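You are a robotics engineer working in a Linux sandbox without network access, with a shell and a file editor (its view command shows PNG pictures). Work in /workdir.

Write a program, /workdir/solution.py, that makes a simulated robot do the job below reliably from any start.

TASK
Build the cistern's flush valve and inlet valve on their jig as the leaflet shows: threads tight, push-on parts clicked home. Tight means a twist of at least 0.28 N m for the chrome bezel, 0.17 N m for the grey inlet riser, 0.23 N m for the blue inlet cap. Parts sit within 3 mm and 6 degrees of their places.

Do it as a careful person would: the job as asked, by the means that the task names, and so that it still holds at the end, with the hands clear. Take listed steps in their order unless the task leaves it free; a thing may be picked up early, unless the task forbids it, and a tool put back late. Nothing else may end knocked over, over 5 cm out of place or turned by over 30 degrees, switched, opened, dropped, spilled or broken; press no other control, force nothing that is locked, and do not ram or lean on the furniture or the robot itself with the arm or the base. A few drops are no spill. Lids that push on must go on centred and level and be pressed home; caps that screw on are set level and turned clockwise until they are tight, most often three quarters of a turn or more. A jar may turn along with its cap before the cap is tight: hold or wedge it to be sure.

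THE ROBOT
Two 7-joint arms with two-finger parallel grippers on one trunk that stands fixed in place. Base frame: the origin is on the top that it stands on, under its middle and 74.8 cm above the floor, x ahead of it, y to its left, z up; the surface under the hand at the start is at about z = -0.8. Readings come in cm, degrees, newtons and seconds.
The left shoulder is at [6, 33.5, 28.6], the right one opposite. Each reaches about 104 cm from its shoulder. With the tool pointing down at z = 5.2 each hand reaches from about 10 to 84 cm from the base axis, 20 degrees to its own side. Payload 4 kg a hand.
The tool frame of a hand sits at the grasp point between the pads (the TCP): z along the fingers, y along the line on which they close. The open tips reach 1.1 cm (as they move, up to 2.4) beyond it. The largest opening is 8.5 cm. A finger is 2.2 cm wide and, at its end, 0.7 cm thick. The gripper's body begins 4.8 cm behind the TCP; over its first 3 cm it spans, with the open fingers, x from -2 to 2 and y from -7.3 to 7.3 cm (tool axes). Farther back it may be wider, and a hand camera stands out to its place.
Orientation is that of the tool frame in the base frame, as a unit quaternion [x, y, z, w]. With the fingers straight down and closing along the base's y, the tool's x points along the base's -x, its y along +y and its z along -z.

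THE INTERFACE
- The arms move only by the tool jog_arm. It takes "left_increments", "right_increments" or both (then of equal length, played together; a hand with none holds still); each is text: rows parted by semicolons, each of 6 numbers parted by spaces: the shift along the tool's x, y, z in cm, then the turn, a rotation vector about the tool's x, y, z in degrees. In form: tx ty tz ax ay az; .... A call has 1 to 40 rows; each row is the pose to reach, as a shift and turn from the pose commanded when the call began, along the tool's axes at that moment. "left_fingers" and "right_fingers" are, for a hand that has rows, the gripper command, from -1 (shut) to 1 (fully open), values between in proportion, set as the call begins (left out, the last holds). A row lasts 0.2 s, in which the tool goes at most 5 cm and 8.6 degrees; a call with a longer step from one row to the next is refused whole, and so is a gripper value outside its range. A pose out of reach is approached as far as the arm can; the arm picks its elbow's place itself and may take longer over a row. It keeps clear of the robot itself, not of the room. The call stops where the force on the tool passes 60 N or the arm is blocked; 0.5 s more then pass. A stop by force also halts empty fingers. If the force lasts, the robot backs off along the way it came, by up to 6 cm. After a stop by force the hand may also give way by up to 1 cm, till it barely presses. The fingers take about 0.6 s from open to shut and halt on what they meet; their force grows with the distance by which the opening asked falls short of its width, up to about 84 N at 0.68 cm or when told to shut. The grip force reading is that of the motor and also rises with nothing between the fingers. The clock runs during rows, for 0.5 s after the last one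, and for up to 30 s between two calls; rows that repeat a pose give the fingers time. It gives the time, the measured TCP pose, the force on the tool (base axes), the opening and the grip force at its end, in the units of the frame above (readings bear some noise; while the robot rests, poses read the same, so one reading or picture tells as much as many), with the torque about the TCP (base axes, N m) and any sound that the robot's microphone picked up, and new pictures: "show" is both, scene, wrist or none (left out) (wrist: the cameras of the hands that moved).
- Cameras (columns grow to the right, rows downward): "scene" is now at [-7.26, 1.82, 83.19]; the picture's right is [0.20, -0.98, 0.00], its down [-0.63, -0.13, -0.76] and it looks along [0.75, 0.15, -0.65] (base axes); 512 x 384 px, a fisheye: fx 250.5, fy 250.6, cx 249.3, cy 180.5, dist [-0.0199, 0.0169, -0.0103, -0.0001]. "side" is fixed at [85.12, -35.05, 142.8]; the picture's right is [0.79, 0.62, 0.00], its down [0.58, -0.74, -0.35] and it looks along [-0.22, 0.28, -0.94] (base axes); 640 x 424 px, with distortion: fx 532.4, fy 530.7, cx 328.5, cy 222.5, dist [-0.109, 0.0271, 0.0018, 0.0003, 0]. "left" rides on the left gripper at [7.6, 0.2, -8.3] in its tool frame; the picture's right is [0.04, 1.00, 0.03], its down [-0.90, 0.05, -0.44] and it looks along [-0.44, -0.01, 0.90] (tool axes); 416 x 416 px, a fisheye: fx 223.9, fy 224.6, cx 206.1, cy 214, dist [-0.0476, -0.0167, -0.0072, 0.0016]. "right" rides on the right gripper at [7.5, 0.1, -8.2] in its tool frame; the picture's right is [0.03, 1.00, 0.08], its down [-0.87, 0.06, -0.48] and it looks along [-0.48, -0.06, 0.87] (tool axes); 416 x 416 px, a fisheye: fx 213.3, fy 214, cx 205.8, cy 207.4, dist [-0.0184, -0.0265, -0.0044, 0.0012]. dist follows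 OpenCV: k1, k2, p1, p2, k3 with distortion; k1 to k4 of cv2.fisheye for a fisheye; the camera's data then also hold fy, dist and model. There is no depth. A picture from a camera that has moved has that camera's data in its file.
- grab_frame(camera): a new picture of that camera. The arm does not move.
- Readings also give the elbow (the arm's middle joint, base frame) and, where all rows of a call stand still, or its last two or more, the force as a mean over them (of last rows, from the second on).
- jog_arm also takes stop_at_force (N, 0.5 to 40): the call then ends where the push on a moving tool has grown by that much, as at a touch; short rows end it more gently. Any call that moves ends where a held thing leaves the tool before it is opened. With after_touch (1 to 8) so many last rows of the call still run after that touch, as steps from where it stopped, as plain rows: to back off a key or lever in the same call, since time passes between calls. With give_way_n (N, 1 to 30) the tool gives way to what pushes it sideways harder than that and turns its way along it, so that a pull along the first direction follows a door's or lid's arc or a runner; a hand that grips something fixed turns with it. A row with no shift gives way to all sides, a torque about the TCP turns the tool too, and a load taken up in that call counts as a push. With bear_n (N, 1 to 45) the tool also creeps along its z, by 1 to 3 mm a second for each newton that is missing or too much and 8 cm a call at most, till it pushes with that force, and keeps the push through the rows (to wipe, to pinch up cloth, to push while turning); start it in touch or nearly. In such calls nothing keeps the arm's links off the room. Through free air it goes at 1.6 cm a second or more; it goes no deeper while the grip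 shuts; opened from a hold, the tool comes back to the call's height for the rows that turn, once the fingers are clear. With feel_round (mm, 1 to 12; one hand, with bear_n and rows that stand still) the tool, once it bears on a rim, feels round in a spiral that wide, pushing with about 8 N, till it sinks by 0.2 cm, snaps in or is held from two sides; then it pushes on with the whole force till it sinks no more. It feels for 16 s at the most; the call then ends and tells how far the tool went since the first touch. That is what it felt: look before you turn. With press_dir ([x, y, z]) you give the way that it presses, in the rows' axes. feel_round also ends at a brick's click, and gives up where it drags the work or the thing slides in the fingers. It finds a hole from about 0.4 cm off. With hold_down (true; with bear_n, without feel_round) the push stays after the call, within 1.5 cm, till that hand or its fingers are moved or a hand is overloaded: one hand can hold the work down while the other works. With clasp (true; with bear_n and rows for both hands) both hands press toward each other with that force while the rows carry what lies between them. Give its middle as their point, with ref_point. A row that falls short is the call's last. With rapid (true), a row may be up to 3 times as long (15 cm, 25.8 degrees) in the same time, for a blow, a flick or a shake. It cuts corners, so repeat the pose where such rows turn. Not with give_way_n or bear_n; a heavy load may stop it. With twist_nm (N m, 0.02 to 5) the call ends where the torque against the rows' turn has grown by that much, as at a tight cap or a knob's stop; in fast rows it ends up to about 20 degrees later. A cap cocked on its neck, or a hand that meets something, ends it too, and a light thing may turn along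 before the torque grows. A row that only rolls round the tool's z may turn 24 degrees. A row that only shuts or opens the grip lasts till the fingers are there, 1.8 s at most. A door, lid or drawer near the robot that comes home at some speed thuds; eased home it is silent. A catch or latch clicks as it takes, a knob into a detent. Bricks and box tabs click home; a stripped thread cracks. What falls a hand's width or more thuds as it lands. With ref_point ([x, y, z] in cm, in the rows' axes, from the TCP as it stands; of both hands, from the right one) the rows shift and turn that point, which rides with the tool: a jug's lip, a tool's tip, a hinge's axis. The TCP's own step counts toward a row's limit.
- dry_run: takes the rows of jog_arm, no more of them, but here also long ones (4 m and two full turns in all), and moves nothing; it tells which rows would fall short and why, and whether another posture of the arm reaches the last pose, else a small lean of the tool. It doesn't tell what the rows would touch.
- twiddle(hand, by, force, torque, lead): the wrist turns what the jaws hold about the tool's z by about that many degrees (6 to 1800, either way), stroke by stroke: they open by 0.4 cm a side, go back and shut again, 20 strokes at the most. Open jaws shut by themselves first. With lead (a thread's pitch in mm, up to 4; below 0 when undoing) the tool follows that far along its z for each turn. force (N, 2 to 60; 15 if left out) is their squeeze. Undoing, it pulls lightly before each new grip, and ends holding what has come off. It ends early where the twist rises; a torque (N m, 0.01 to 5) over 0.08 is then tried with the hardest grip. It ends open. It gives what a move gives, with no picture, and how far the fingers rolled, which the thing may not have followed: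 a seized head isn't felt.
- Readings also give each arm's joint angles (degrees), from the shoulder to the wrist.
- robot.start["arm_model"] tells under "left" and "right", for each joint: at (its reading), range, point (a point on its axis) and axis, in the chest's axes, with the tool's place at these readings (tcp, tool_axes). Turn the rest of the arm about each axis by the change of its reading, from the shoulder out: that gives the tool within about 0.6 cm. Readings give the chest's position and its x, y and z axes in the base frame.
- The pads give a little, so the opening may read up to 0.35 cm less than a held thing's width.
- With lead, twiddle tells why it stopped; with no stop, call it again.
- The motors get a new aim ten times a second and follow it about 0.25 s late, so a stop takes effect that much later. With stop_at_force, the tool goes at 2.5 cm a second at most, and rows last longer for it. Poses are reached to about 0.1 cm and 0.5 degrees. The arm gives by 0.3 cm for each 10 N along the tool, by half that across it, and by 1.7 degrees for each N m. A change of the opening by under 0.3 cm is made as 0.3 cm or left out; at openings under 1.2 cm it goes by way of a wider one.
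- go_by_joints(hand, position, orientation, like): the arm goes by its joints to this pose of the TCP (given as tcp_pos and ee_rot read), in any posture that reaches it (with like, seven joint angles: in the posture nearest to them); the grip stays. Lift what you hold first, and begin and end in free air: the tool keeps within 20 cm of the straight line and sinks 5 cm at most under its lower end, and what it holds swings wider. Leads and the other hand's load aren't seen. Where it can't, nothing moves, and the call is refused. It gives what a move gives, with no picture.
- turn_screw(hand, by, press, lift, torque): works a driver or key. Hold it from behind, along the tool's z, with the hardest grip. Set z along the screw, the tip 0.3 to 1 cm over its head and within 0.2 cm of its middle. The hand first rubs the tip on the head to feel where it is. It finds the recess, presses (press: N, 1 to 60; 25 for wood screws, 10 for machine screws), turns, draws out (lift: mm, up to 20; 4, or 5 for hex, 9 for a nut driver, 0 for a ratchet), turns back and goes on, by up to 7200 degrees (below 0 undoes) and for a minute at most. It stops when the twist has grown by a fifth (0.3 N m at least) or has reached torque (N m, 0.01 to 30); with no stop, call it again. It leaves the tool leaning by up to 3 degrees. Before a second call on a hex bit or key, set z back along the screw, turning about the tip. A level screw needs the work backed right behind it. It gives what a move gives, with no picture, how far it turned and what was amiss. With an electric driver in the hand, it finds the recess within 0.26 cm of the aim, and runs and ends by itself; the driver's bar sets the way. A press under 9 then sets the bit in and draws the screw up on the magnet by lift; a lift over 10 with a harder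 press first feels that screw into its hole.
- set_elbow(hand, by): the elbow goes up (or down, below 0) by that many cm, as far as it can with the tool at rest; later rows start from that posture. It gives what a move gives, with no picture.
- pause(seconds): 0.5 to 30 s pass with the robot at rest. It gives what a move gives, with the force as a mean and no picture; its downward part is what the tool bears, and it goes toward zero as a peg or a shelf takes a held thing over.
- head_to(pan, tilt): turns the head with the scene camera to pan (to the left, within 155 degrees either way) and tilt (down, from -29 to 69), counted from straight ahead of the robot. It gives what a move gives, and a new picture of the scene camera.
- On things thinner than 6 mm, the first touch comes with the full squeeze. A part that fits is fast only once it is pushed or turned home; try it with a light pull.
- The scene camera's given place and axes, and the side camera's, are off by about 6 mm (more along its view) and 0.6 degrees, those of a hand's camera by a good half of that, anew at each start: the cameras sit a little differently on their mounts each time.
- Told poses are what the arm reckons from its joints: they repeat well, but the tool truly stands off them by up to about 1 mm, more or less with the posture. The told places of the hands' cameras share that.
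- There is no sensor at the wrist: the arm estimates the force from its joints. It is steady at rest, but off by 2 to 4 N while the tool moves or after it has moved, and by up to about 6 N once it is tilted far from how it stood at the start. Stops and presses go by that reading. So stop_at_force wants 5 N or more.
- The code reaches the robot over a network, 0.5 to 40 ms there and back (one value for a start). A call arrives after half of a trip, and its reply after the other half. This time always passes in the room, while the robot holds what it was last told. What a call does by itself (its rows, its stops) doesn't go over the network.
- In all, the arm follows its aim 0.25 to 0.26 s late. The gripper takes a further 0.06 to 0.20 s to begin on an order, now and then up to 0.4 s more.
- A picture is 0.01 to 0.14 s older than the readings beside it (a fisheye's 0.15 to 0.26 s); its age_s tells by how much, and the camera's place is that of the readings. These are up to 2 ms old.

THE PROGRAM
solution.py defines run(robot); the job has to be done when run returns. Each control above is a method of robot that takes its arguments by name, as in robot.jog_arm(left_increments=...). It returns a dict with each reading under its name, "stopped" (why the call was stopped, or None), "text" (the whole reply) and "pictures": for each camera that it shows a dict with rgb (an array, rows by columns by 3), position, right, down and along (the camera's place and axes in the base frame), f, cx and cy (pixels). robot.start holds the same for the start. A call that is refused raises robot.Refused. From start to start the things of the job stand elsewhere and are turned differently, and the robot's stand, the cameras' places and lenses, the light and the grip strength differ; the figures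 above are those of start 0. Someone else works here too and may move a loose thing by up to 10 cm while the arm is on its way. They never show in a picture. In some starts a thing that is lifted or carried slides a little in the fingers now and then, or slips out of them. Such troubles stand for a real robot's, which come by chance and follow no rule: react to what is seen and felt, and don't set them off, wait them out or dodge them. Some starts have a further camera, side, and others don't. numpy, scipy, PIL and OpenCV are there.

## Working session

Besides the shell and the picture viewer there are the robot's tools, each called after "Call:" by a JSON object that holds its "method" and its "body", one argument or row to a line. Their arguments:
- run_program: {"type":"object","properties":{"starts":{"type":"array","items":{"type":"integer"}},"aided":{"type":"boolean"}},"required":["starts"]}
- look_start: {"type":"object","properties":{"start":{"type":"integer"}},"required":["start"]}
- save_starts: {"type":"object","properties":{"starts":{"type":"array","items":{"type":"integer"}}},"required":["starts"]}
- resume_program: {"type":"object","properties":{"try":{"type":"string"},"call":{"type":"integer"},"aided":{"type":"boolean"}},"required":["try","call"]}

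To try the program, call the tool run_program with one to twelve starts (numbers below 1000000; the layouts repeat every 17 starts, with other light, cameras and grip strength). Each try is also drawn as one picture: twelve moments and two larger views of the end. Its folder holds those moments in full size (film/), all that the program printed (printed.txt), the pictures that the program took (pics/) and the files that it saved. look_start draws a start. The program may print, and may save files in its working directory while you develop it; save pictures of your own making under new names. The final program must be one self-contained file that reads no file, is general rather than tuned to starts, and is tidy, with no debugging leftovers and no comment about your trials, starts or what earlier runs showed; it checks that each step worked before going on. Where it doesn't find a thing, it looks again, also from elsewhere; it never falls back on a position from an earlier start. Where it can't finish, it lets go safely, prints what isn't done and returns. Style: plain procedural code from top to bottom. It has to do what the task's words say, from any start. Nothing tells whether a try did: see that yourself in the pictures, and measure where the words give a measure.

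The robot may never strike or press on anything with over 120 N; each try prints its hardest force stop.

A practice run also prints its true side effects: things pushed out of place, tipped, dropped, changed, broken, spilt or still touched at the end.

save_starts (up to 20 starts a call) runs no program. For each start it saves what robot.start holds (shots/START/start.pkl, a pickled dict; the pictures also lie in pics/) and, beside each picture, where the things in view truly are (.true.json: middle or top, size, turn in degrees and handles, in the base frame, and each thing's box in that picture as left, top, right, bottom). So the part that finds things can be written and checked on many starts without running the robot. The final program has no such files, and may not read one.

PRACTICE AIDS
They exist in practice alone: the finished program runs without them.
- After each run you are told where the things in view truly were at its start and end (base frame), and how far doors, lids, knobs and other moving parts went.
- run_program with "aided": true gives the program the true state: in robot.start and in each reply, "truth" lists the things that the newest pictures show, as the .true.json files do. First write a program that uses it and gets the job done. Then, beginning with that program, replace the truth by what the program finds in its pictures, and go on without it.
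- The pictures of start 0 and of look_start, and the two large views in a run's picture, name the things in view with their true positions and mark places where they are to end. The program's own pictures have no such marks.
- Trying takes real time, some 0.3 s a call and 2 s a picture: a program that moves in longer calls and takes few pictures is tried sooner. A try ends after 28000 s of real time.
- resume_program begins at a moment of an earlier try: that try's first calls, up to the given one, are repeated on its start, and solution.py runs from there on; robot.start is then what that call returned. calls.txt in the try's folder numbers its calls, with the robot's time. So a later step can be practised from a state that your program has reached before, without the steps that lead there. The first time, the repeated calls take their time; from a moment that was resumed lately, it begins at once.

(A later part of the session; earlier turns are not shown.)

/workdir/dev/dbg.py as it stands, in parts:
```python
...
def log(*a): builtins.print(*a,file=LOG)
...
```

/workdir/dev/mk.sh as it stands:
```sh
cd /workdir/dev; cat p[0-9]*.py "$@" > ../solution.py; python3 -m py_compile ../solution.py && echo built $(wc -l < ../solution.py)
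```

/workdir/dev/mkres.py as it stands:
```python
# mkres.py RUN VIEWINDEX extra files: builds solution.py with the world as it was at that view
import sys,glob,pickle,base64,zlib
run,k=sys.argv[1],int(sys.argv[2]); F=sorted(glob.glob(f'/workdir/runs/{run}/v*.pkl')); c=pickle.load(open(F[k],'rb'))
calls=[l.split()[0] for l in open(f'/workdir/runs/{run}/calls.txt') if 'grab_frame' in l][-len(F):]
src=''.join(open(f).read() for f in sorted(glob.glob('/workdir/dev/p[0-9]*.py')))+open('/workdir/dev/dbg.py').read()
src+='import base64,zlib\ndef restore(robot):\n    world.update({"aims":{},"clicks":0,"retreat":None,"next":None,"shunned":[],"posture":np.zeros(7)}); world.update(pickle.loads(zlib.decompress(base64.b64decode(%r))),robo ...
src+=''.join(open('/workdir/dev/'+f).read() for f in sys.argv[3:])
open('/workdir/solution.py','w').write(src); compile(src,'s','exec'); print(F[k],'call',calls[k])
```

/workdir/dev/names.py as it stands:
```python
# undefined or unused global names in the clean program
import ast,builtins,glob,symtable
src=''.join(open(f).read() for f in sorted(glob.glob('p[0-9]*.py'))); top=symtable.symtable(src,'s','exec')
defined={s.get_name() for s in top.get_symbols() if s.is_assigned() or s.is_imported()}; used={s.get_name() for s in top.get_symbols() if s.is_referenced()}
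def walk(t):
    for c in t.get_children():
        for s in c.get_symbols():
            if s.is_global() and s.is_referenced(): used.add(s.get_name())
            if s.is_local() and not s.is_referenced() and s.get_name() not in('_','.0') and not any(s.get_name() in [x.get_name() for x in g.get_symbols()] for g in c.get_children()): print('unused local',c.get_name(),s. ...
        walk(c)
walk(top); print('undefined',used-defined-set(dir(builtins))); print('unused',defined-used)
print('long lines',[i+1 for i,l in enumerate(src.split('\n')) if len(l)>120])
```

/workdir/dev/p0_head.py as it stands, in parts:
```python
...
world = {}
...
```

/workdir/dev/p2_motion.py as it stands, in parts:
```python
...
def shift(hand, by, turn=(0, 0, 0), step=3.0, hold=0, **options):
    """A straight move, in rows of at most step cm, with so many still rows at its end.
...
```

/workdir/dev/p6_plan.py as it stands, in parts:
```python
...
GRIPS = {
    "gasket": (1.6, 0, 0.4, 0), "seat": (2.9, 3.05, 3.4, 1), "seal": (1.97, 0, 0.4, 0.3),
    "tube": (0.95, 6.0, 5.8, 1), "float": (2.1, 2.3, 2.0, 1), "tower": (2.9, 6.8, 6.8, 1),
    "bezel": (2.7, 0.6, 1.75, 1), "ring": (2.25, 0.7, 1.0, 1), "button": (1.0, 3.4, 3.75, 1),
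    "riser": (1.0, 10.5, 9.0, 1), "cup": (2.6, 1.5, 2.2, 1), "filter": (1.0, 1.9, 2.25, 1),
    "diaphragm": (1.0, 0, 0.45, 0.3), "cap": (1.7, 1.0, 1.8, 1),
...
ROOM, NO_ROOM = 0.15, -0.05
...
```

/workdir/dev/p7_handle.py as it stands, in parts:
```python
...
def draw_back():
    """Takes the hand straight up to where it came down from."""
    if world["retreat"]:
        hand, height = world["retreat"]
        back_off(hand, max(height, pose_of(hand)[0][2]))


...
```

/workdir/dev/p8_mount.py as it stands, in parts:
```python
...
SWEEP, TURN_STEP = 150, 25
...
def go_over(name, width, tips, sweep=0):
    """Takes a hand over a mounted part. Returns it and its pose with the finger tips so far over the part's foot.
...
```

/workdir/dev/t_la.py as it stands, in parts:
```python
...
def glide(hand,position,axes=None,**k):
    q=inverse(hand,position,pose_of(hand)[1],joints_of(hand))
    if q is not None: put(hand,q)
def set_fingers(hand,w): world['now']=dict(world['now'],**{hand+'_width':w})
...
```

```bash
cd /workdir/dev
cat > r9.py <<'E'
def overturn(name):
    radius, tips = np.array(GRIPS[name][:2]) * world["scale"]
    hand, position, axes = go_over(name, 2 * radius, tips + 0.1, SWEEP)
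    glide(hand, position, axes, width=2 * radius + 1.0, step=1.5)
    log('OVERTURN',name)
    set_fingers(hand, 2*radius-1.3)
    for k in range(14):
        r=shift(hand,np.zeros(3),np.array([0,0,-0.8 if k<10 else -3]))
        if 'crack' in str(r.get('heard')): break
    set_fingers(hand, 2*radius+1.0); draw_back()
def run(robot):
    restore(robot); world['room']=ROOM; draw_back()
    overturn('cap'); overturn('bezel')
E
ls ../runs/053_start1036 | grep -c "^v"; python3 mkres.py 053_start1036 -1 r9.py
```

```text
92
/workdir/runs/053_start1036/v091_fasten-cap.pkl call 1088
```

Call:
{"method": "resume_program", "body": {
  "try": "053_start1036",
  "call": 1088
}}

```text
start 1036: the program ran to its end; ended at 1551 s after 45 calls; force stops 0; side effects: none; picture: runs/054_start1036/film.png
truly, at the start (base frame, cm): black base gasket middle [10.0, -4.0, -0.2]; red flush seal middle [17.0, -13.5, -0.2]; white overflow tube middle [12.3, 17.5, 4.4], turned -32.0 degrees; blue float middle [24.3, -18.0, 1.1], turned -13.0 degrees; green centre button middle [10.8, 6.1, 1.8], turned 0.0 degrees; black float cup middle [-1.1, 17.4, 1.3], turned 90.0 degrees; yellow inlet filter middle [34.9, -25.7, 1.0], turned 53.0 degrees; orange diaphragm middle [39.2, -26.9, -0.2], turned -28.0 degrees; grey valve seat middle [51.8, -6.0, 1.5], turned 55.0 degrees; white valve tower middle [20.5, 1.9, 2.2], turned 49.0 degrees; chrome bezel middle [33.2, 5.5, 0.4], turned -72.0 degrees; teal ring button middle [42.3, -1.7, 0.1], turned -56.0 degrees; grey inlet riser middle [60.7, -16.2, 7.6], turned -38.0 degrees; blue inlet cap middle [31.5, -33.8, 1.0], turned 31.0 degrees; leaflet middle [64.7, 6.3, 11.9], turned -38.0 degrees
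truly, at the end (base frame, cm): black base gasket middle [33.3, -8.4, 3.0]; red flush seal middle [33.4, -8.3, 4.7]; white overflow tube middle [33.3, -8.3, 8.5], turned -15.0 degrees; blue float middle [33.3, -8.2, 7.1], turned -6.0 degrees; green centre button middle [33.3, -8.3, 15.8], turned -25.0 degrees; black float cup middle [40.6, -13.9, 9.4], turned -30.0 degrees; yellow inlet filter middle [40.5, -13.9, 13.8], turned 42.0 degrees; orange diaphragm middle [40.5, -13.8, 15.2], turned -24.0 degrees; grey valve seat middle [33.3, -8.3, 2.7], turned 15.0 degrees; white valve tower middle [33.3, -8.3, 9.9], turned 25.0 degrees; chrome bezel middle [33.3, -8.3, 15.3], turned 129.0 degrees; teal ring button middle [33.3, -8.3, 16.5], turned -90.0 degrees; grey inlet riser middle [40.5, -13.9, 7.6], turned -116.0 degrees; blue inlet cap middle [40.5, -13.9, 14.5], turned 89.0 degrees; leaflet middle [64.7, 6.3, 11.9], turned -38.0 degrees
```

```bash
cd /workdir/dev; cat ../runs/054_start1036/log.txt | cut -c1-170
```

```text
   back_off<draw_back t1512 l [ 40.51 -13.96  21.8 ]  F [-0.5 -0.1 -0.5] Tz-0.26 w 4.23 0.1 e[0 0 0]  
   set_fingers<go_over<overtu t1514 l [ 40.51 -13.96  21.8 ]  F [-0.5  0.1 -0.3] Tz-0.26 w 8.52 0.0 e[0 0 0]  
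   go_joints<route<travel<go_ t1516 l [ 40.56 -13.93  21.77]  F [-1.3  0.8 -0.4] Tz-0.22 w 8.52 0.1 e[ 3  0 -3]  
   wait<look<go_over<overturn t1516 l [ 40.56 -13.93  21.75]  F [-1.3  0.6 -0.6] Tz-0.21 w 8.52 0.0 e[ 3  0 -5]  
 home cap [-0.13 -0.05  0.  ] score 0.57
   glide<overturn t1518 l [ 40.43 -13.95  16.24]  F [-1.   0.7 -0.4] Tz0.01 w 4.23 0.1 e[3 2 4]  
OVERTURN cap
   set_fingers<overturn t1519 l [ 40.46 -13.92  16.26]  F [0.  2.  0.4] Tz0.00 w 3.24 76.2 e[6 5 6]  
   overturn t1520 l [ 40.45 -13.91  16.26]  F [ 1.6  1.8 -0.5] Tz0.19 w 3.24 76.4 e[5 6 6]  
   overturn t1521 l [ 40.45 -13.91  16.26]  F [ 1.9  1.4 -0.5] Tz0.63 w 3.24 76.7 e[5 6 6]  
   overturn t1521 l [ 40.46 -13.91  16.26]  F [ 1.8  1.5 -0.2] Tz0.85 w 3.24 76.7 e[6 6 6]  
   overturn t1522 l [ 40.46 -13.9   16.26]  F [ 1.7  1.1 -0.5] Tz0.94 w 3.24 76.7 e[6 7 6]  
   overturn t1523 l [ 40.46 -13.9   16.26]  F [ 2.   1.1 -0.4] Tz1.04 w 3.24 76.9 e[6 7 6]  
   overturn t1524 l [ 40.47 -13.91  16.26]  F [ 1.6  1.6 -0.6] Tz1.08 w 3.24 77.0 e[7 6 6]  
   overturn t1524 l [ 40.46 -13.91  16.26]  F [1.9 1.8 0.2] Tz1.14 w 3.24 77.5 e[6 6 6]  
   overturn t1525 l [ 40.46 -13.9   16.26]  F [ 2.6  1.1 -0.2] Tz1.05 w 3.24 76.6 e[6 7 6]  
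   overturn t1526 l [ 40.47 -13.9   16.26]  F [ 2.9  1.6 -0.3] Tz1.17 w 3.24 76.9 e[7 7 6]  
   overturn t1526 l [ 40.47 -13.9   16.26]  F [ 2.4  2.1 -0.3] Tz1.10 w 3.24 76.7 e[7 7 6]  
   overturn t1527 l [ 40.47 -13.89  16.25]  F [ 1.9  0.2 -1.1] Tz1.86 w 3.24 77.0 e[7 8 5]  
   overturn t1528 l [ 40.45 -13.87  16.24]  F [ 1.3  0.5 -1.2] Tz1.63 w 3.24 76.6 e[ 5 10  4]  
   overturn t1529 l [ 40.44 -13.85  16.23]  F [ 1.2  2.9 -0.3] Tz1.86 w 3.24 76.6 e[ 4 12  3]  
   overturn t1529 l [ 40.43 -13.83  16.23]  F [ 0.5  2.7 -1.5] Tz1.70 w 3.24 76.6 e[ 3 14  3]  
   set_fingers<overturn t1530 l [ 40.4  -13.97  16.18]  F [-2.1  0.7  0. ] Tz-0.25 w 4.32 0.1 e[ 0  0 -2]  
   back_off<draw_back<overtur t1532 l [ 40.36 -13.93  21.85]  F [-1.6  0.4  0.3] Tz-0.27 w 4.32 0.2 e[-4  4  5]  
   set_fingers<go_over<overtu t1533 l [ 40.42 -14.03  21.82]  F [-1.1  0.2 -0.9] Tz-0.10 w 8.52 0.0 e[  6 -10  -3]  
   go_joints<route<travel<go_ t1535 l [33.36 -8.37 21.87]  F [-1.2  0.  -0.3] Tz-0.12 w 8.52 0.0 e[ 1 -1  5]  
   wait<look<go_over<overturn t1536 l [33.37 -8.35 21.8 ]  F [-1.3  0.4  0.3] Tz-0.11 w 8.52 0.1 e[ 2  1 -2]  
 home bezel [-0.09 -0.05 -0.  ] score 0.63
   glide<overturn t1537 l [33.21 -8.38 16.79]  F [-1.2  0.3 -0.1] Tz-0.20 w 6.21 0.0 e[ -5   3 -10]  
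OVERTURN bezel
   set_fingers<overturn t1539 l [33.26 -8.36 16.98]  F [-0.3  1.4  0.1] Tz-0.14 w 5.13 77.1 e[0 5 9]  
   overturn t1539 l [33.27 -8.37 16.98]  F [-1.8  3.5  1.9] Tz0.18 w 5.13 76.4 e[1 4 9]  
   overturn t1540 l [33.28 -8.35 16.98]  F [-1.6  2.1  0.9] Tz0.66 w 5.13 77.0 e[2 6 9]  
   overturn t1541 l [33.28 -8.35 16.98]  F [-2.9  3.4  1.6] Tz0.99 w 5.13 76.6 e[2 6 9]  
   overturn t1542 l [33.28 -8.35 16.98]  F [-3.5  3.3  1.6] Tz1.50 w 5.13 76.8 e[2 6 9]  
   overturn t1542 l [33.28 -8.35 16.98]  F [-3.7  3.2  1.6] Tz1.79 w 5.13 77.0 e[2 6 9]  
   overturn t1543 l [33.29 -8.35 16.98]  F [-4.   2.8  1.3] Tz2.28 w 5.13 77.0 e[3 6 9]  
   overturn t1544 l [33.29 -8.35 16.98]  F [-4.4  2.4  1.4] Tz2.57 w 5.13 76.8 e[3 6 9]  
   overturn t1544 l [33.28 -8.35 16.98]  F [-3.3  2.5  1.3] Tz2.83 w 5.13 76.6 e[2 6 9]  
   overturn t1545 l [33.29 -8.34 16.98]  F [-3.9  2.2  1.4] Tz3.36 w 5.13 76.9 e[3 7 9]  
   overturn t1546 l [33.3  -8.36 16.98]  F [-3.   1.6  2. ] Tz3.53 w 5.13 76.8 e[4 5 9]  
   overturn t1546 l [33.34 -8.4  16.96]  F [-1.6  0.2  1.3] Tz3.14 w 5.16 76.5 e[8 1 7]  
   overturn t1547 l [33.31 -8.36 16.95]  F [-2.2 -0.2  2.1] Tz3.02 w 5.16 77.4 e[5 5 6]  
   overturn t1548 l [33.26 -8.29 16.95]  F [-0.4  2.4  2.3] Tz2.86 w 5.13 76.6 e[ 0 12  6]  
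   overturn t1549 l [33.29 -8.34 16.96]  F [-1.7  1.9  2.2] Tz2.51 w 5.07 76.5 e[3 7 7]  
   set_fingers<overturn t1550 l [33.22 -8.38 16.91]  F [-0.3  0.1 -1.4] Tz-0.02 w 6.15 0.0 e[-4  3  2]  
   back_off<draw_back<overtur t1551 l [33.23 -8.39 21.88]  F [-1.  -0.1 -0.7] Tz-0.25 w 6.15 0.1 e[-3  2  6]  
```

```bash
cd /workdir/dev; sh mk.sh; python3 names.py | tail -3; grep -n -i "open(\|pickle\|truth\|debug\|trial\|TODO\|import " ../solution.py; cat p3_see.py
```

```text
built 2103
undefined set()
unused {'run'}
long lines []
5:import itertools
7:import cv2
8:import numpy as np
9:from scipy import ndimage
10:from scipy.spatial.transform import Rotation
# ---------------------------------------------------------------- pictures

def project(view, points):
    """Pixels of base-frame points in a hand camera's fisheye picture."""
    local = (points - view["eye"]) @ view["axes"]
    out = np.hypot(local[..., 0], local[..., 1]) + 1e-9
    angle = np.arctan2(out, local[..., 2])
    k, square = view["dist"], angle * angle
    bent = angle * (1 + square * (k[0] + square * (k[1] + square * (k[2] + square * k[3]))))
    bent = np.where(angle > 1.25, 10.0, bent)
    return local[..., :2] * (bent / out)[..., None] * view["focal"] + view["centre"]


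def sample(image, pixels):
    """Interpolated values at pixels of any array shape; zero outside the image."""
    flat = pixels.reshape(-1, 2).astype(np.float32)
    grid = np.zeros((len(flat) // 256 + 1, 256, 2), np.float32)
    grid.reshape(-1, 2)[:len(flat)] = flat
    values = cv2.remap(image, grid, None, cv2.INTER_LINEAR)
    return values.reshape((-1,) + image.shape[2:])[:len(flat)].reshape(pixels.shape[:-1] + image.shape[2:])


def blur(image, sigma):
    return cv2.GaussianBlur(image, (0, 0), sigma)


def mount(view, error):
    """Sets a view's true place from the told one and the error of the camera's mount."""
    view["eye"] = view["told_eye"] + view["told_axes"] @ error[:3]
    view["axes"] = view["told_axes"] @ turned(error[3:6])


def mask_gripper(view):
    """Marks the pixels that show the room, not the own gripper or the lens's dark border."""
    rows, columns = np.indices(view["log"].shape[:2])
    free = (np.hypot(columns - view["centre"][0], rows - view["centre"][1]) < 1.04 * view["focal"][0]).astype(np.uint8)
    half, tip = view["width"] / 2, tip_reach(view["width"])
    pad = [(x, y, z) for x in (-1.15, 1.15) for y in (half, half + 1.1) for z in (tip, tip - 4)]
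    joint = [(x, y, z) for x in (-2, 2) for y in (half - 0.1, half + 3.4) for z in (tip - 3.9, tip - 6)]
    knuckle = [(x, y, -8.0) for x in (-2, 2) for y in (0.3, 4.0, 7.6)]
    palm = [(x, y, z) for x in (-3, 0, 3) for y in (0, 2, 4) for z in (-5.5, -9)]
    for corners, side in itertools.product((pad, joint + knuckle, palm), (-1, 1)):
        corners = np.array(corners) * [1, side, 1]
        between = (corners[:, None] + (corners - corners[:, None]) * np.linspace(0, 1, 9)[:, None, None, None])
        pixels = project(view, between.reshape(-1, 3) @ view["tool"].T + view["tcp"])
        pixels = pixels[np.abs(pixels - view["centre"]).max(axis=1) < 600]
        if len(pixels) > 2:
            cv2.fillConvexPoly(free, cv2.convexHull(np.round(pixels).astype(np.int32)), 0)
    view["free"] = cv2.erode(free, np.ones((3, 3), np.uint8), borderValue=0).astype(np.float32)


def make_view(hand, picture):
    """A picture with its camera, in log colours, and the direction of the edge at each pixel."""
    log = np.log(picture["rgb"].astype(np.float32) + 12.0)
    smooth = blur(log, 0.7)
    dx, dy = cv2.Sobel(smooth, cv2.CV_32F, 1, 0) / 8, cv2.Sobel(smooth, cv2.CV_32F, 0, 1) / 8
    xx, yy, xy = (dx * dx).mean(axis=2), (dy * dy).mean(axis=2), (dx * dy).mean(axis=2)
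    floor = 0.02 ** 2 + (1.2 * np.exp(-smooth.mean(axis=2))) ** 2
    tcp, tool = pose_of(hand)
    view = {"hand": hand, "tcp": tcp, "tool": tool, "width": opening(hand), "log": log,
            "tone": blur(picture["rgb"].astype(np.float32), 0.6),
            "edge": np.dstack([xx - yy, 2 * xy]) / (xx + yy + floor)[..., None],
            "told_eye": np.array(picture["position"], float),
            "told_axes": np.column_stack([picture["right"], picture["down"], picture["along"]]),
            "focal": np.array([picture["f"], picture["fy"]]),
            "centre": np.array([picture["cx"], picture["cy"]]), "dist": picture["dist"]}
    mount(view, world["mounts"][hand])
    mask_gripper(view)
    return view


def look(hand):
    """A picture from this hand's camera, once the arm has come to rest."""
    wait()
    return make_view(hand, world["robot"].grab_frame(camera=hand)["pictures"][hand])


# ---------------------------------------------------------------- fitting shapes to edges

def hidden(body, points, eye):
    """Which points the body hides from the eye; all in the body's frame."""
    ray = eye - points
    ray = np.where(np.abs(ray) < 1e-9, 1e-9, ray)
    result = np.zeros(len(points), bool)
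    skin = 0.025

    def span(axis, low, high):
        a, b = (low - points[:, axis]) / ray[:, axis], (high - points[:, axis]) / ray[:, axis]
        return np.minimum(a, b), np.maximum(a, b)

    for x, y, low, high, inner, outer in body["rings"]:
        enter, leave = span(2, low + skin, high - skin)
        flat = points[:, :2] - (x, y)
        a, b, c = (ray[:, :2] ** 2).sum(axis=1), (flat * ray[:, :2]).sum(axis=1), (flat ** 2).sum(axis=1)
        root = np.sqrt(np.maximum(b * b - a * (c - (outer - skin) ** 2), 0))
        enter = np.maximum(np.maximum(enter, (-b - root) / a), 0)
        leave = np.minimum(np.minimum(leave, (-b + root) / a), 1)
        farthest = np.maximum(c + enter * (2 * b + enter * a), c + leave * (2 * b + leave * a))
        result |= (enter < leave) & (farthest > (inner + skin) ** 2)
    for x, y, low, high, half_x, half_y in body["boxes"]:
        spans = np.array([span(0, x - half_x + skin, x + half_x - skin), span(1, y - half_y + skin, y + half_y - skin),
                          span(2, low + skin, high - skin)])
        result |= np.maximum(spans[:, 0].max(axis=0), 0) < np.minimum(spans[:, 1].min(axis=0), 1)
    return result


def outline(body, eye, spacing):
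    """Points on the edges and contours that the eye sees of a body, and their directions."""
    points, tangents = [], []

    def line(start, end):
        count = int(np.ceil(np.linalg.norm(np.subtract(end, start)) / spacing))
        points.append(np.linspace(start, end, 2 * count + 1)[1::2])
        tangents.append(np.tile(unit(np.subtract(end, start)), (count, 1)))

    # The thinnest rings stand for bevels, which have no outer edge where they meet the next ring.
    circles = [(x, y, z, r) for x, y, low, high, inner, outer in body["rings"] for z in (low, high)
               for r in (inner, outer) if r > 0 and (high - low > 0.25 or (z, r) != (low or high, outer))]
    for x, y, z, r in circles:
        if circles.count((x, y, z, r)) == 1:
            t = np.linspace(0, 2 * np.pi, max(8, int(2 * np.pi * r / spacing)), endpoint=False)
            points.append(np.c_[x + r * np.cos(t), y + r * np.sin(t), np.full(len(t), z)])
            tangents.append(np.c_[-np.sin(t), np.cos(t), np.zeros(len(t))])
    for x, y, low, high, _, outer in body["rings"]:
        away = eye[:2] - (x, y)
        if np.linalg.norm(away) > 1.3 * outer:
            aside = np.degrees(np.arccos(outer / np.linalg.norm(away)))
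            for way in (bearing(away) - aside, bearing(away) + aside):
                touch = (x, y, 0) + outer * level(way)
                line(touch + low * UP, touch + high * UP)
    for x, y, low, high, half_x, half_y in body["boxes"]:
        corners = [(x + a * half_x, y + b * half_y) for a, b in ((-1, -1), (1, -1), (1, 1), (-1, 1))]
        for i in range(4):
            line(corners[i - 1] + (high,), corners[i] + (high,))
            if high - low > 0.5:
                line(corners[i - 1] + (low,), corners[i] + (low,))
                line(corners[i] + (low,), corners[i] + (high,))
    points, tangents = np.vstack(points), np.vstack(tangents)
    seen = ~hidden(body, points, eye)
    return points[seen], tangents[seen]


def pose_from(part):
    """A part's place as (origin, axes, scale)."""
    return part["foot"], swing(UP, part["axis"]), world["scale"]


def to_body(pose, points):
    return (points - pose[0]) @ pose[1] / pose[2]


def from_body(pose, points):
    return pose[0] + pose[2] * np.asarray(points, float) @ pose[1].T


def in_sight(view, points, screens):
    """Which points neither the gripper nor any of the screens, pairs of body and pose, hides."""
    seen = sample(view["free"], project(view, points)) > 0.99
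    for body, pose in screens:
        seen &= ~hidden(body, to_body(pose, points), to_body(pose, view["eye"]))
    return seen


def seen_edges(view, body, pose, screens=(), pixels_apart=3.0):
    """The body's edge points in sight, their pixels, and their normals in the picture."""
    eye = to_body(pose, view["eye"])
    points, tangents = outline(body, eye, pixels_apart * np.linalg.norm(eye) / view["focal"][0])
    points, tangents = from_body(pose, points), tangents @ pose[1].T
    seen = in_sight(view, points, screens)
    points, tangents = points[seen], tangents[seen]
    pixels = project(view, points)
    along = unit(project(view, points + 0.01 * tangents) - pixels)
    return points, pixels, along[:, ::-1] * [-1, 1]


def edge_match(view, pixels, normals):
    """From -1 to 1 for each pixel: how clearly an edge with this normal passes there."""
    doubled = np.c_[normals[:, 0] ** 2 - normals[:, 1] ** 2, 2 * normals[:, 0] * normals[:, 1]]
    return (sample(view["edge"], pixels) * doubled).sum(axis=-1)


def nearest_edges(view, pixels, normals, reach):
    """How far along each normal the likeliest edge lies, and how far it can be trusted."""
    offsets = np.arange(-reach - 1.0, reach + 1.01, 0.5)
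    spots = pixels[:, None] + offsets[:, None] * normals[:, None]
    along = (normals[:, ::-1] * [-1, 1])[:, None]
    profile = np.mean([sample(view["tone"], spots + s * along) for s in (-1, 0, 1)], axis=0)
    slope = np.linalg.norm(profile[:, 2:] - profile[:, :-2], axis=2)
    offsets = offsets[1:-1]
    peak = np.zeros_like(slope, bool)
    peak[:, 1:-1] = (slope[:, 1:-1] >= slope[:, :-2]) & (slope[:, 1:-1] > slope[:, 2:])
    peak &= sample(view["free"], spots[:, 1:-1]) > 0.99
    clear = slope / (slope + 6.0 + 0.06 * profile[:, 1:-1].mean(axis=2))
    best = np.clip(np.argmax(peak * clear * np.exp(-0.5 * (offsets / reach) ** 2), axis=1), 1, len(offsets) - 2)
    row = np.arange(len(pixels))
    before, at, after = slope[row, best - 1], slope[row, best], slope[row, best + 1]
    fine = 0.25 * (before - after) / np.minimum(before - 2 * at + after, -1e-6)
    return offsets[best] + np.clip(fine, -0.25, 0.25), peak[row, best] * clear[row, best] ** 2


def edge_score(views, body, pose, screens=()):
    """The share of the body's outline along which the views show an edge."""
    matches = []
    for view in views:
        _, pixels, normals = seen_edges(view, body, pose, screens)
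        miss, trust = nearest_edges(view, pixels, normals, 2.0)
        matches.append(np.maximum(edge_match(view, pixels, normals), 0) * (trust > 0) * np.exp(-(miss / 1.6) ** 4))
    matches = np.concatenate(matches)
    return matches.sum() / (len(matches) + 5)


def fit(views, body, pose, doubt, screens=(), frame=None, pivot=None, reaches=(4, 3, 2, 1.5, 1.5)):
    """Moves a body onto the edges in the views.

    doubt holds seven standard deviations of the first guess: the shift and the turn about
    the pivot, both along the frame's axes, and the share by which its size may be off.
    """
    frame = np.eye(3) if frame is None else frame
    pivot = pose[0] if pivot is None else pivot
    doubt = np.array(doubt, float)
    change, now = np.zeros(7), pose
    for reach in reaches:
        slopes, misses, trusts = [], [], []
        for view in views:
            points, pixels, normals = seen_edges(view, body, now, screens)
            miss, trust = nearest_edges(view, pixels, normals, reach)
            pull = np.stack([((project(view, points + 0.01 * e) - pixels) * normals).sum(axis=1) / 0.01
                             for e in np.eye(3)], axis=1)
            arm = points - pivot - frame @ change[:3]
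            slopes.append(np.c_[pull @ frame, np.radians(np.cross(arm, pull) @ frame), (pull * arm).sum(axis=1)])
            misses.append(miss)
            trusts.append(trust)
        slopes, misses, trusts = np.vstack(slopes), np.concatenate(misses), np.concatenate(trusts)
        misses, slopes = misses + slopes @ change, slopes * doubt
        guess = change / np.maximum(doubt, 1e-12)
        for width in (0.6 * reach, 0.4 * reach, 0.3 * reach):
            weight = trusts / (1 + ((misses - slopes @ guess) / width) ** 2) ** 2 / (0.5 * reach) ** 2
            guess = np.linalg.solve((slopes.T * weight) @ slopes + np.eye(7), (slopes.T * weight) @ misses)
        change = guess * doubt
        turn, size = turned(frame @ change[3:6]), 1 + change[6]
        now = (pivot + frame @ change[:3] + size * turn @ (pose[0] - pivot), turn @ pose[1], pose[2] * size)
    return now
```

```bash
cd /workdir/dev; cat p4_room.py; sed -n 1,24p p1_arm.py
```

```text
# ---------------------------------------------------------------- the bench and what is fixed on it

def plane_grid(middle, half, cell, height):
    steps = np.arange(-half, half + cell / 2, cell, dtype=np.float32)
    x, y = np.meshgrid(middle[0] + steps, middle[1] + steps)
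    return np.dstack([x, y, np.full_like(x, height)])


def plane_map(views, images, grid):
    """The mean at each point of what the views' images hold there."""
    total, count = 0.0, 0.01
    for view, image in zip(views, images):
        pixels = project(view, grid)
        seen = sample(view["free"], pixels)
        total, count = total + seen * sample(image, pixels), count + seen
    return total / count


def peaks(score, apart, count):
    """Rows and columns of the highest local maxima."""
    rows, columns = np.nonzero((score == ndimage.maximum_filter(score, 2 * apart + 1)) & (score > 0))
    best = np.argsort(-score[rows, columns])[:count]
    return list(zip(rows[best], columns[best]))


def tint(log):
    """Brightness, red over green and green over blue."""
    return log @ np.array([[1 / 3, 1, 0], [1 / 3, -1, 1], [1 / 3, 0, -1]], np.float32)


def measure_wood(views):
    """The bench's colour as one camera sees it."""
    grid = plane_grid((38, 0), 24, 1.0, world["bench"])
    colours = [sample(view["log"], project(view, grid))[in_sight(view, grid, ())] for view in views]
    return np.median(np.vstack(colours), axis=0)


def bare_wood(view):
    off = tint(blur(view["log"], 0.8) - world["wood"][view["hand"]])
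    return view["free"] * (np.hypot(off[..., 1], off[..., 2]) < 0.16) * (np.abs(off[..., 0]) < 0.4)


def find_jig(views):
    """The dark plate with the two bosses: its pose and how well it matches."""
    grid = plane_grid((45, 0), 50, 0.5, world["bench"] + 0.8)
    darkness = [np.clip((world["wood"][v["hand"]][0] - v["log"][..., 0]) / 0.6, 0, 1) for v in views]
    dark = plane_map(views, darkness, grid)
    patch, yaws, scores = plane_grid((0, 0), 14, 0.5, 0), np.arange(0, 180, 7.5), []
    for yaw in yaws:
        beyond = (np.abs(patch @ about("z", yaw))[..., :2] - JIG["boxes"][0][4:]).max(axis=2)
        inside, rim = beyond < -0.3, (beyond > 0) & (beyond < 2.5)
        scores.append(cv2.filter2D(dark, -1, inside / inside.sum() - rim / rim.sum()))
    scores, poses = np.array(scores), []
    for (row, column), flip in itertools.product(peaks(scores.max(axis=0), 12, 3), (0, 180)):
        yaw = yaws[np.argmax(scores[:, row, column])] + flip
        pose = (grid[row, column] - 0.8 * UP, about("z", yaw), world["scale"])
        poses.append(fit(views, JIG, pose, (1, 1, 0.5, 0, 0, 5, 0.03), reaches=(5, 4, 3, 3)))
    return max(poses, key=lambda pose: boss_match(views, pose))


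def boss_match(views, pose):
    """How well the jig's outline matches, each view being allowed its own small shift."""
    near = sorted(views, key=lambda v: -len(seen_edges(v, JIG, pose)[0]))[:3]
    return np.mean([edge_score([v], JIG, fit([v], JIG, pose, (0.4, 0.4, 0.4, 0, 0, 1, 0))) for v in near])


def find_leaflet(views, jig):
    """The sheet that leans behind the jig: where paper lies within its border and wood without."""
    def border(inset):
        points = [(x, inset, 0) for x in np.linspace(-19, 19, 8)]
        return points + [(side * (21 - inset), y, 0) for side in (-1, 1) for y in (2, 6, 10, 14)]

    points = np.array(border(1.0) + border(-1.0)) @ about("x", 60).T
    origins = jig[0] + np.array(list(itertools.product(range(-18, 19), range(11, 28), [0.2]))) @ jig[1].T
    paper = [np.clip((world["wood"][v["hand"]] - v["log"]) @ np.float32([1, 0, -1]) / 0.3, 0, 1) for v in views]
    best_score, best = -np.inf, None
    for yaw, size in itertools.product(range(-15, 16, 3), (0.92, 0.98, 1.04, 1.1)):
        axes = jig[1] @ about("z", yaw)
        found = plane_map(views, paper, origins[:, None] + size * points @ axes.T)
        scores = found[:, :16].mean(axis=1) - found[:, 16:].mean(axis=1)
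        if scores.max() > best_score:
            best_score, best = scores.max(), (origins[np.argmax(scores)], axes @ about("x", 60), size)
    return fit(views, SHEET, best, (1, 1, 0.1, 1, 1, 2, 0.03), reaches=(5, 4, 3, 2))


def find_rack(views, jig, side):
    """The rack that is screwed down beside the jig on this side."""
    guess = (jig[0] + jig[1] @ [25.0 * side, 10.5, 0], jig[1], jig[2])
    return fit(views, RACK, guess, (0.3, 0.3, 0, 0, 0, 0.5, 0))


def solids_of(body, pose):
    solids = [drum(from_body(pose, [x, y, low]), from_body(pose, [x, y, high]), outer * pose[2])
              for x, y, low, high, _, outer in body["rings"]]
    for x, y, low, high, half_x, half_y in body["boxes"]:
        half = np.array([half_x, half_y, (high - low) / 2]) * pose[2]
        solids.append(block(from_body(pose, [x, y, (low + high) / 2]), pose[1], half))
    return solids


def map_room(views, jig):
    """Notes all that stays where it is. The jig stands square in the middle of the bench."""
    sheet, racks = find_leaflet(views, jig), [find_rack(views, jig, side) for side in (-1, 1)]
    world.update(jig=jig, racks=racks, scale=jig[2])
    world["screens"] = [(JIG, jig), (SHEET, sheet)] + [(RACK, rack) for rack in racks]
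    solids = [solid for body, pose in world["screens"] for solid in solids_of(body, pose)]
    solids += [block(pose[0], pose[1], np.array([half, 1.1, 0.5]) * pose[2])
               for pose, half in zip([jig] + racks, (11.4, 8.7, 8.7))]
    stand = (sheet[0], about("z", bearing(sheet[1][:, 0])), sheet[2])
    solids += [block(from_body(stand, [0, 20 - half, 0]), stand[1], np.array([21, half, high]) * sheet[2])
               for half, high in ((8, 6), (5, 16), (2.5, 26))]
    solids += [block(jig[0] + jig[1] @ middle, jig[1], half) for middle, half in
               (([0, 52, 0], [99, 10, 200]), ([75, 0, 0], [10, 99, 200]), ([-80, 0, 0], [10, 99, 30]))]
    world["fixtures"] = solids


def grain_on_bench(view, grid, cell):
    """The wood's grain laid on the bench plane, and where it is usable."""
    grey, wood = view["log"].mean(axis=2), view["wood"]
    rays = grid - view["eye"].astype(np.float32)
    distance = np.linalg.norm(rays, axis=2)
    spread = 0.4 * cell * view["focal"][0] / np.median(distance)
    if spread > 0.6:
        grey = blur(grey * wood, spread) / (blur(wood, spread) + 1e-6)
    pixels = project(view, grid)
    usable = (sample(wood, pixels) > 0.99).astype(np.float32)
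    grey = sample(grey, pixels) * usable
    fine, coarse = (blur(grey, s) / (blur(usable, s) + 1e-6) for s in (1.0, 3.0))
    sharp = distance ** 2 / -rays[..., 2] / view["focal"][0] < 3 * cell
    return fine - coarse, cv2.erode(usable, np.ones((3, 3), np.uint8)) * sharp


def pad_offset(views):
    """How far from their true place one camera's views show the open fingers, along the camera's axes."""
    def pads_in(view, offset):
        return view["tcp"] + view["tool"] @ offset, view["tool"][:, [1, 2, 0]], 1.0

    views = [dict(view, free=np.ones_like(view["free"])) for view in views]
    best = max(itertools.product((-0.1, 0, 0.1), [0], np.arange(-1.2, 1.25, 0.12)),
               key=lambda offset: sum(edge_score([view], PADS, pads_in(view, offset)) for view in views))
    for _ in range(3):
        poses = [fit([v], PADS, pads_in(v, best), (0.2, 0.2, 0.2, 0, 0, 0, 0), reaches=(3, 2, 2)) for v in views]
        best = np.median([(pose[0] - view["tcp"]) @ view["tool"] for view, pose in zip(views, poses)], axis=0)
    return views[0]["tool"] @ best @ views[0]["told_axes"]


def calibrate(views, middle):
    """The error of one camera's mount, and the bench's height.

    They are those at which the views agree on the wood's grain and show the fingers where they are.
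    """
    expected = np.r_[np.zeros(6), world["bench"]]
    doubt = np.array([0.3, 0.3, 0.4, 0.35, 0.35, 0.35, 1.0])
    guess = expected.copy()
    for view in views:
        view["wood"] = cv2.erode(bare_wood(view), np.ones((7, 7), np.uint8))
    for step, cell in enumerate([0.8] * 6 + [0.4] * 6 + [0.2] * 9 + [0.1] * 4):
        grid = plane_grid(middle, min(30, 200 * cell), cell, guess[6])
        for view in views:
            mount(view, guess)
        if step in (16, 19, 22):
            expected[:3], doubt[:3] = guess[:3] - pad_offset(views), 0.003
        prior = np.diag(doubt ** -2)
        grain, weight = np.array([grain_on_bench(view, grid, cell) for view in views]).swapaxes(0, 1)
        weight *= weight.sum(axis=0) >= 2
        mean = (grain * weight).sum(axis=0) / (weight.sum(axis=0) + 1e-6)
        noise = 1.5 * np.median(np.abs(grain - mean)[weight > 0])
        weight /= 1 + ((grain - mean) / (2.5 * noise)) ** 2
        share = weight / (weight.sum(axis=0) + 1e-6)
        mean = (grain * share).sum(axis=0)
        rise_y, rise_x = np.gradient(mean, cell)
        slopes = np.zeros(grain.shape + (7,), np.float32)
        for view, slope in zip(views, slopes):
            rays = grid - view["eye"]
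            pull = np.dstack([rise_x, rise_y, -(rise_x * rays[..., 0] + rise_y * rays[..., 1]) / rays[..., 2]])
            slope[:] = np.dstack([-pull @ view["axes"], -np.radians(np.cross(rays, pull) @ view["axes"]), pull[..., 2]])
        slopes -= (slopes * share[..., None]).sum(axis=0)
        used = weight > 0
        weighted = slopes[used].T * (weight[used] / (12 * noise ** 2)).astype(float)
        guess -= 1.3 * np.linalg.solve(weighted @ slopes[used] + prior,
                                       weighted @ (grain - mean)[used] + prior @ (guess - expected))
    for view in views:
        mount(view, guess)
    return guess[:6], guess[6]


def overview(hand, turn=0):
    """Pictures of the whole bench from high above."""
    side, views = (1 if hand == "left" else -1), []
    for x, y, heading, lean in ((32, 20, 70, 25), (50, 10, 0, 35), (50, 0, -70, 30), (26, 10, -150, 20)):
        travel(hand, np.array([x, side * y, 34.0]), tool_axes(side * (heading + turn), lean))
        views.append(look(hand))
    return views


def close_ups(hand, spot, sides, nearest):
    """Pictures of a spot from those sides that the hand can get to, as near as there is room."""
    outward, views = bearing(spot - world["arms"][hand]["shoulder"]), []
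    for heading, wished in sides:
        for lean, farther in itertools.product((wished, 0, 35, 50), (0, 3, 6, 10, 14)):
            axes = tool_axes(outward + heading, lean)
            position = spot - (nearest + farther) * axes[:, 2]
            posture = inverse(hand, position, axes)
            if posture is not None and arm_gaps(hand, posture, obstacles(hand)).min() > 1.2:
                try:
                    travel(hand, position, axes)
                except Trouble:
                    continue
                views.append(look(hand))
                break
    return views


def survey():
    """Looks the bench over, calibrates both hand cameras on it and maps it. Returns the pictures."""
    world["fixtures"] = [block([60, 0, 0], np.eye(3), [42, 70, 29.5])]
    for hand in HANDS:
        glide(hand, np.r_[pose_of(hand)[0][:2], 40.0])
    views = {hand: overview(hand) for hand in HANDS}
    world["wood"] = {hand: measure_wood(views[hand]) for hand in HANDS}
    jig = find_jig(views["left"] + views["right"])
    map_room(views["left"] + views["right"], jig)
    world["fixtures"] += [block([45, 0, 0], np.eye(3), [60, 70, 10.5])]
    world["fixtures"] += [block(rack[0], rack[1], [6, 2, 16]) for rack in world["racks"]]
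    heights = []
    for hand in reversed(HANDS):
        views[hand] += close_ups(hand, jig[0], ((-135, 20), (-45, 0), (45, 20), (135, 0)), 14)
        for end in (-45, 45):
            spot = jig[0] + jig[1] @ [end, -5, 0]
            if spot[0] > 20:
                views[hand] += close_ups(hand, spot, [(0, 35)], 26)
        world["mounts"][hand], height = calibrate(views[hand], jig[0])
        heights.append(height)
    world["bench"] = np.mean(heights)
    views = views["left"] + views["right"]
    jig = (np.r_[jig[0][:2], world["bench"]], jig[1], jig[2])
    for _ in range(4):
        jig = fit(views, JIG, jig, (0.5, 0.5, 0, 0, 0, 2, 0.02), reaches=(6, 4, 3, 2, 1.5, 1.5))
    if edge_score(views, JIG, jig) < 0.3:
        raise Trouble("the jig was not found")
    map_room(views, jig)
    return views


# ---------------------------------------------------------------- the arms' kinematics

def measure_arm(hand):
    """Link lengths, side offsets and joint senses, from the arm model turned back to zero."""
    start = world["robot"].start
    model = start["arm_model"][hand]
    turn, shift, points, axes = np.eye(3), np.array(start["chest position"], float), [], []
    for at, point, axis in zip(model["at"], np.array(model["point"]), np.array(model["axis"])):
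        points.append(turn @ point + shift)
        axes.append(turn @ axis)
        turn = turn @ turned(-at * unit(axis))
        shift = points[-1] - turn @ point
    tcp = turn @ model["tcp"] + shift
    return {"shoulder": np.array([points[0][0], points[0][1], points[1][2]]),
            "upper": np.array([0.0, points[2][1] - points[0][1], points[3][2] - points[1][2]]),
            "fore": np.array([0.0, points[4][1] - points[2][1], points[5][2] - points[3][2]]),
            "hand": tcp[2] - points[5][2],
            "sense": np.sign(np.sum(axes, axis=1)),
            "tool": np.round(turn @ np.array(model["tool_axes"]).T),
            "range": np.array(model["range"])}


def forward(hand, joints):
    """Elbow, wrist, TCP and tool axes for rows of joint angles."""
```

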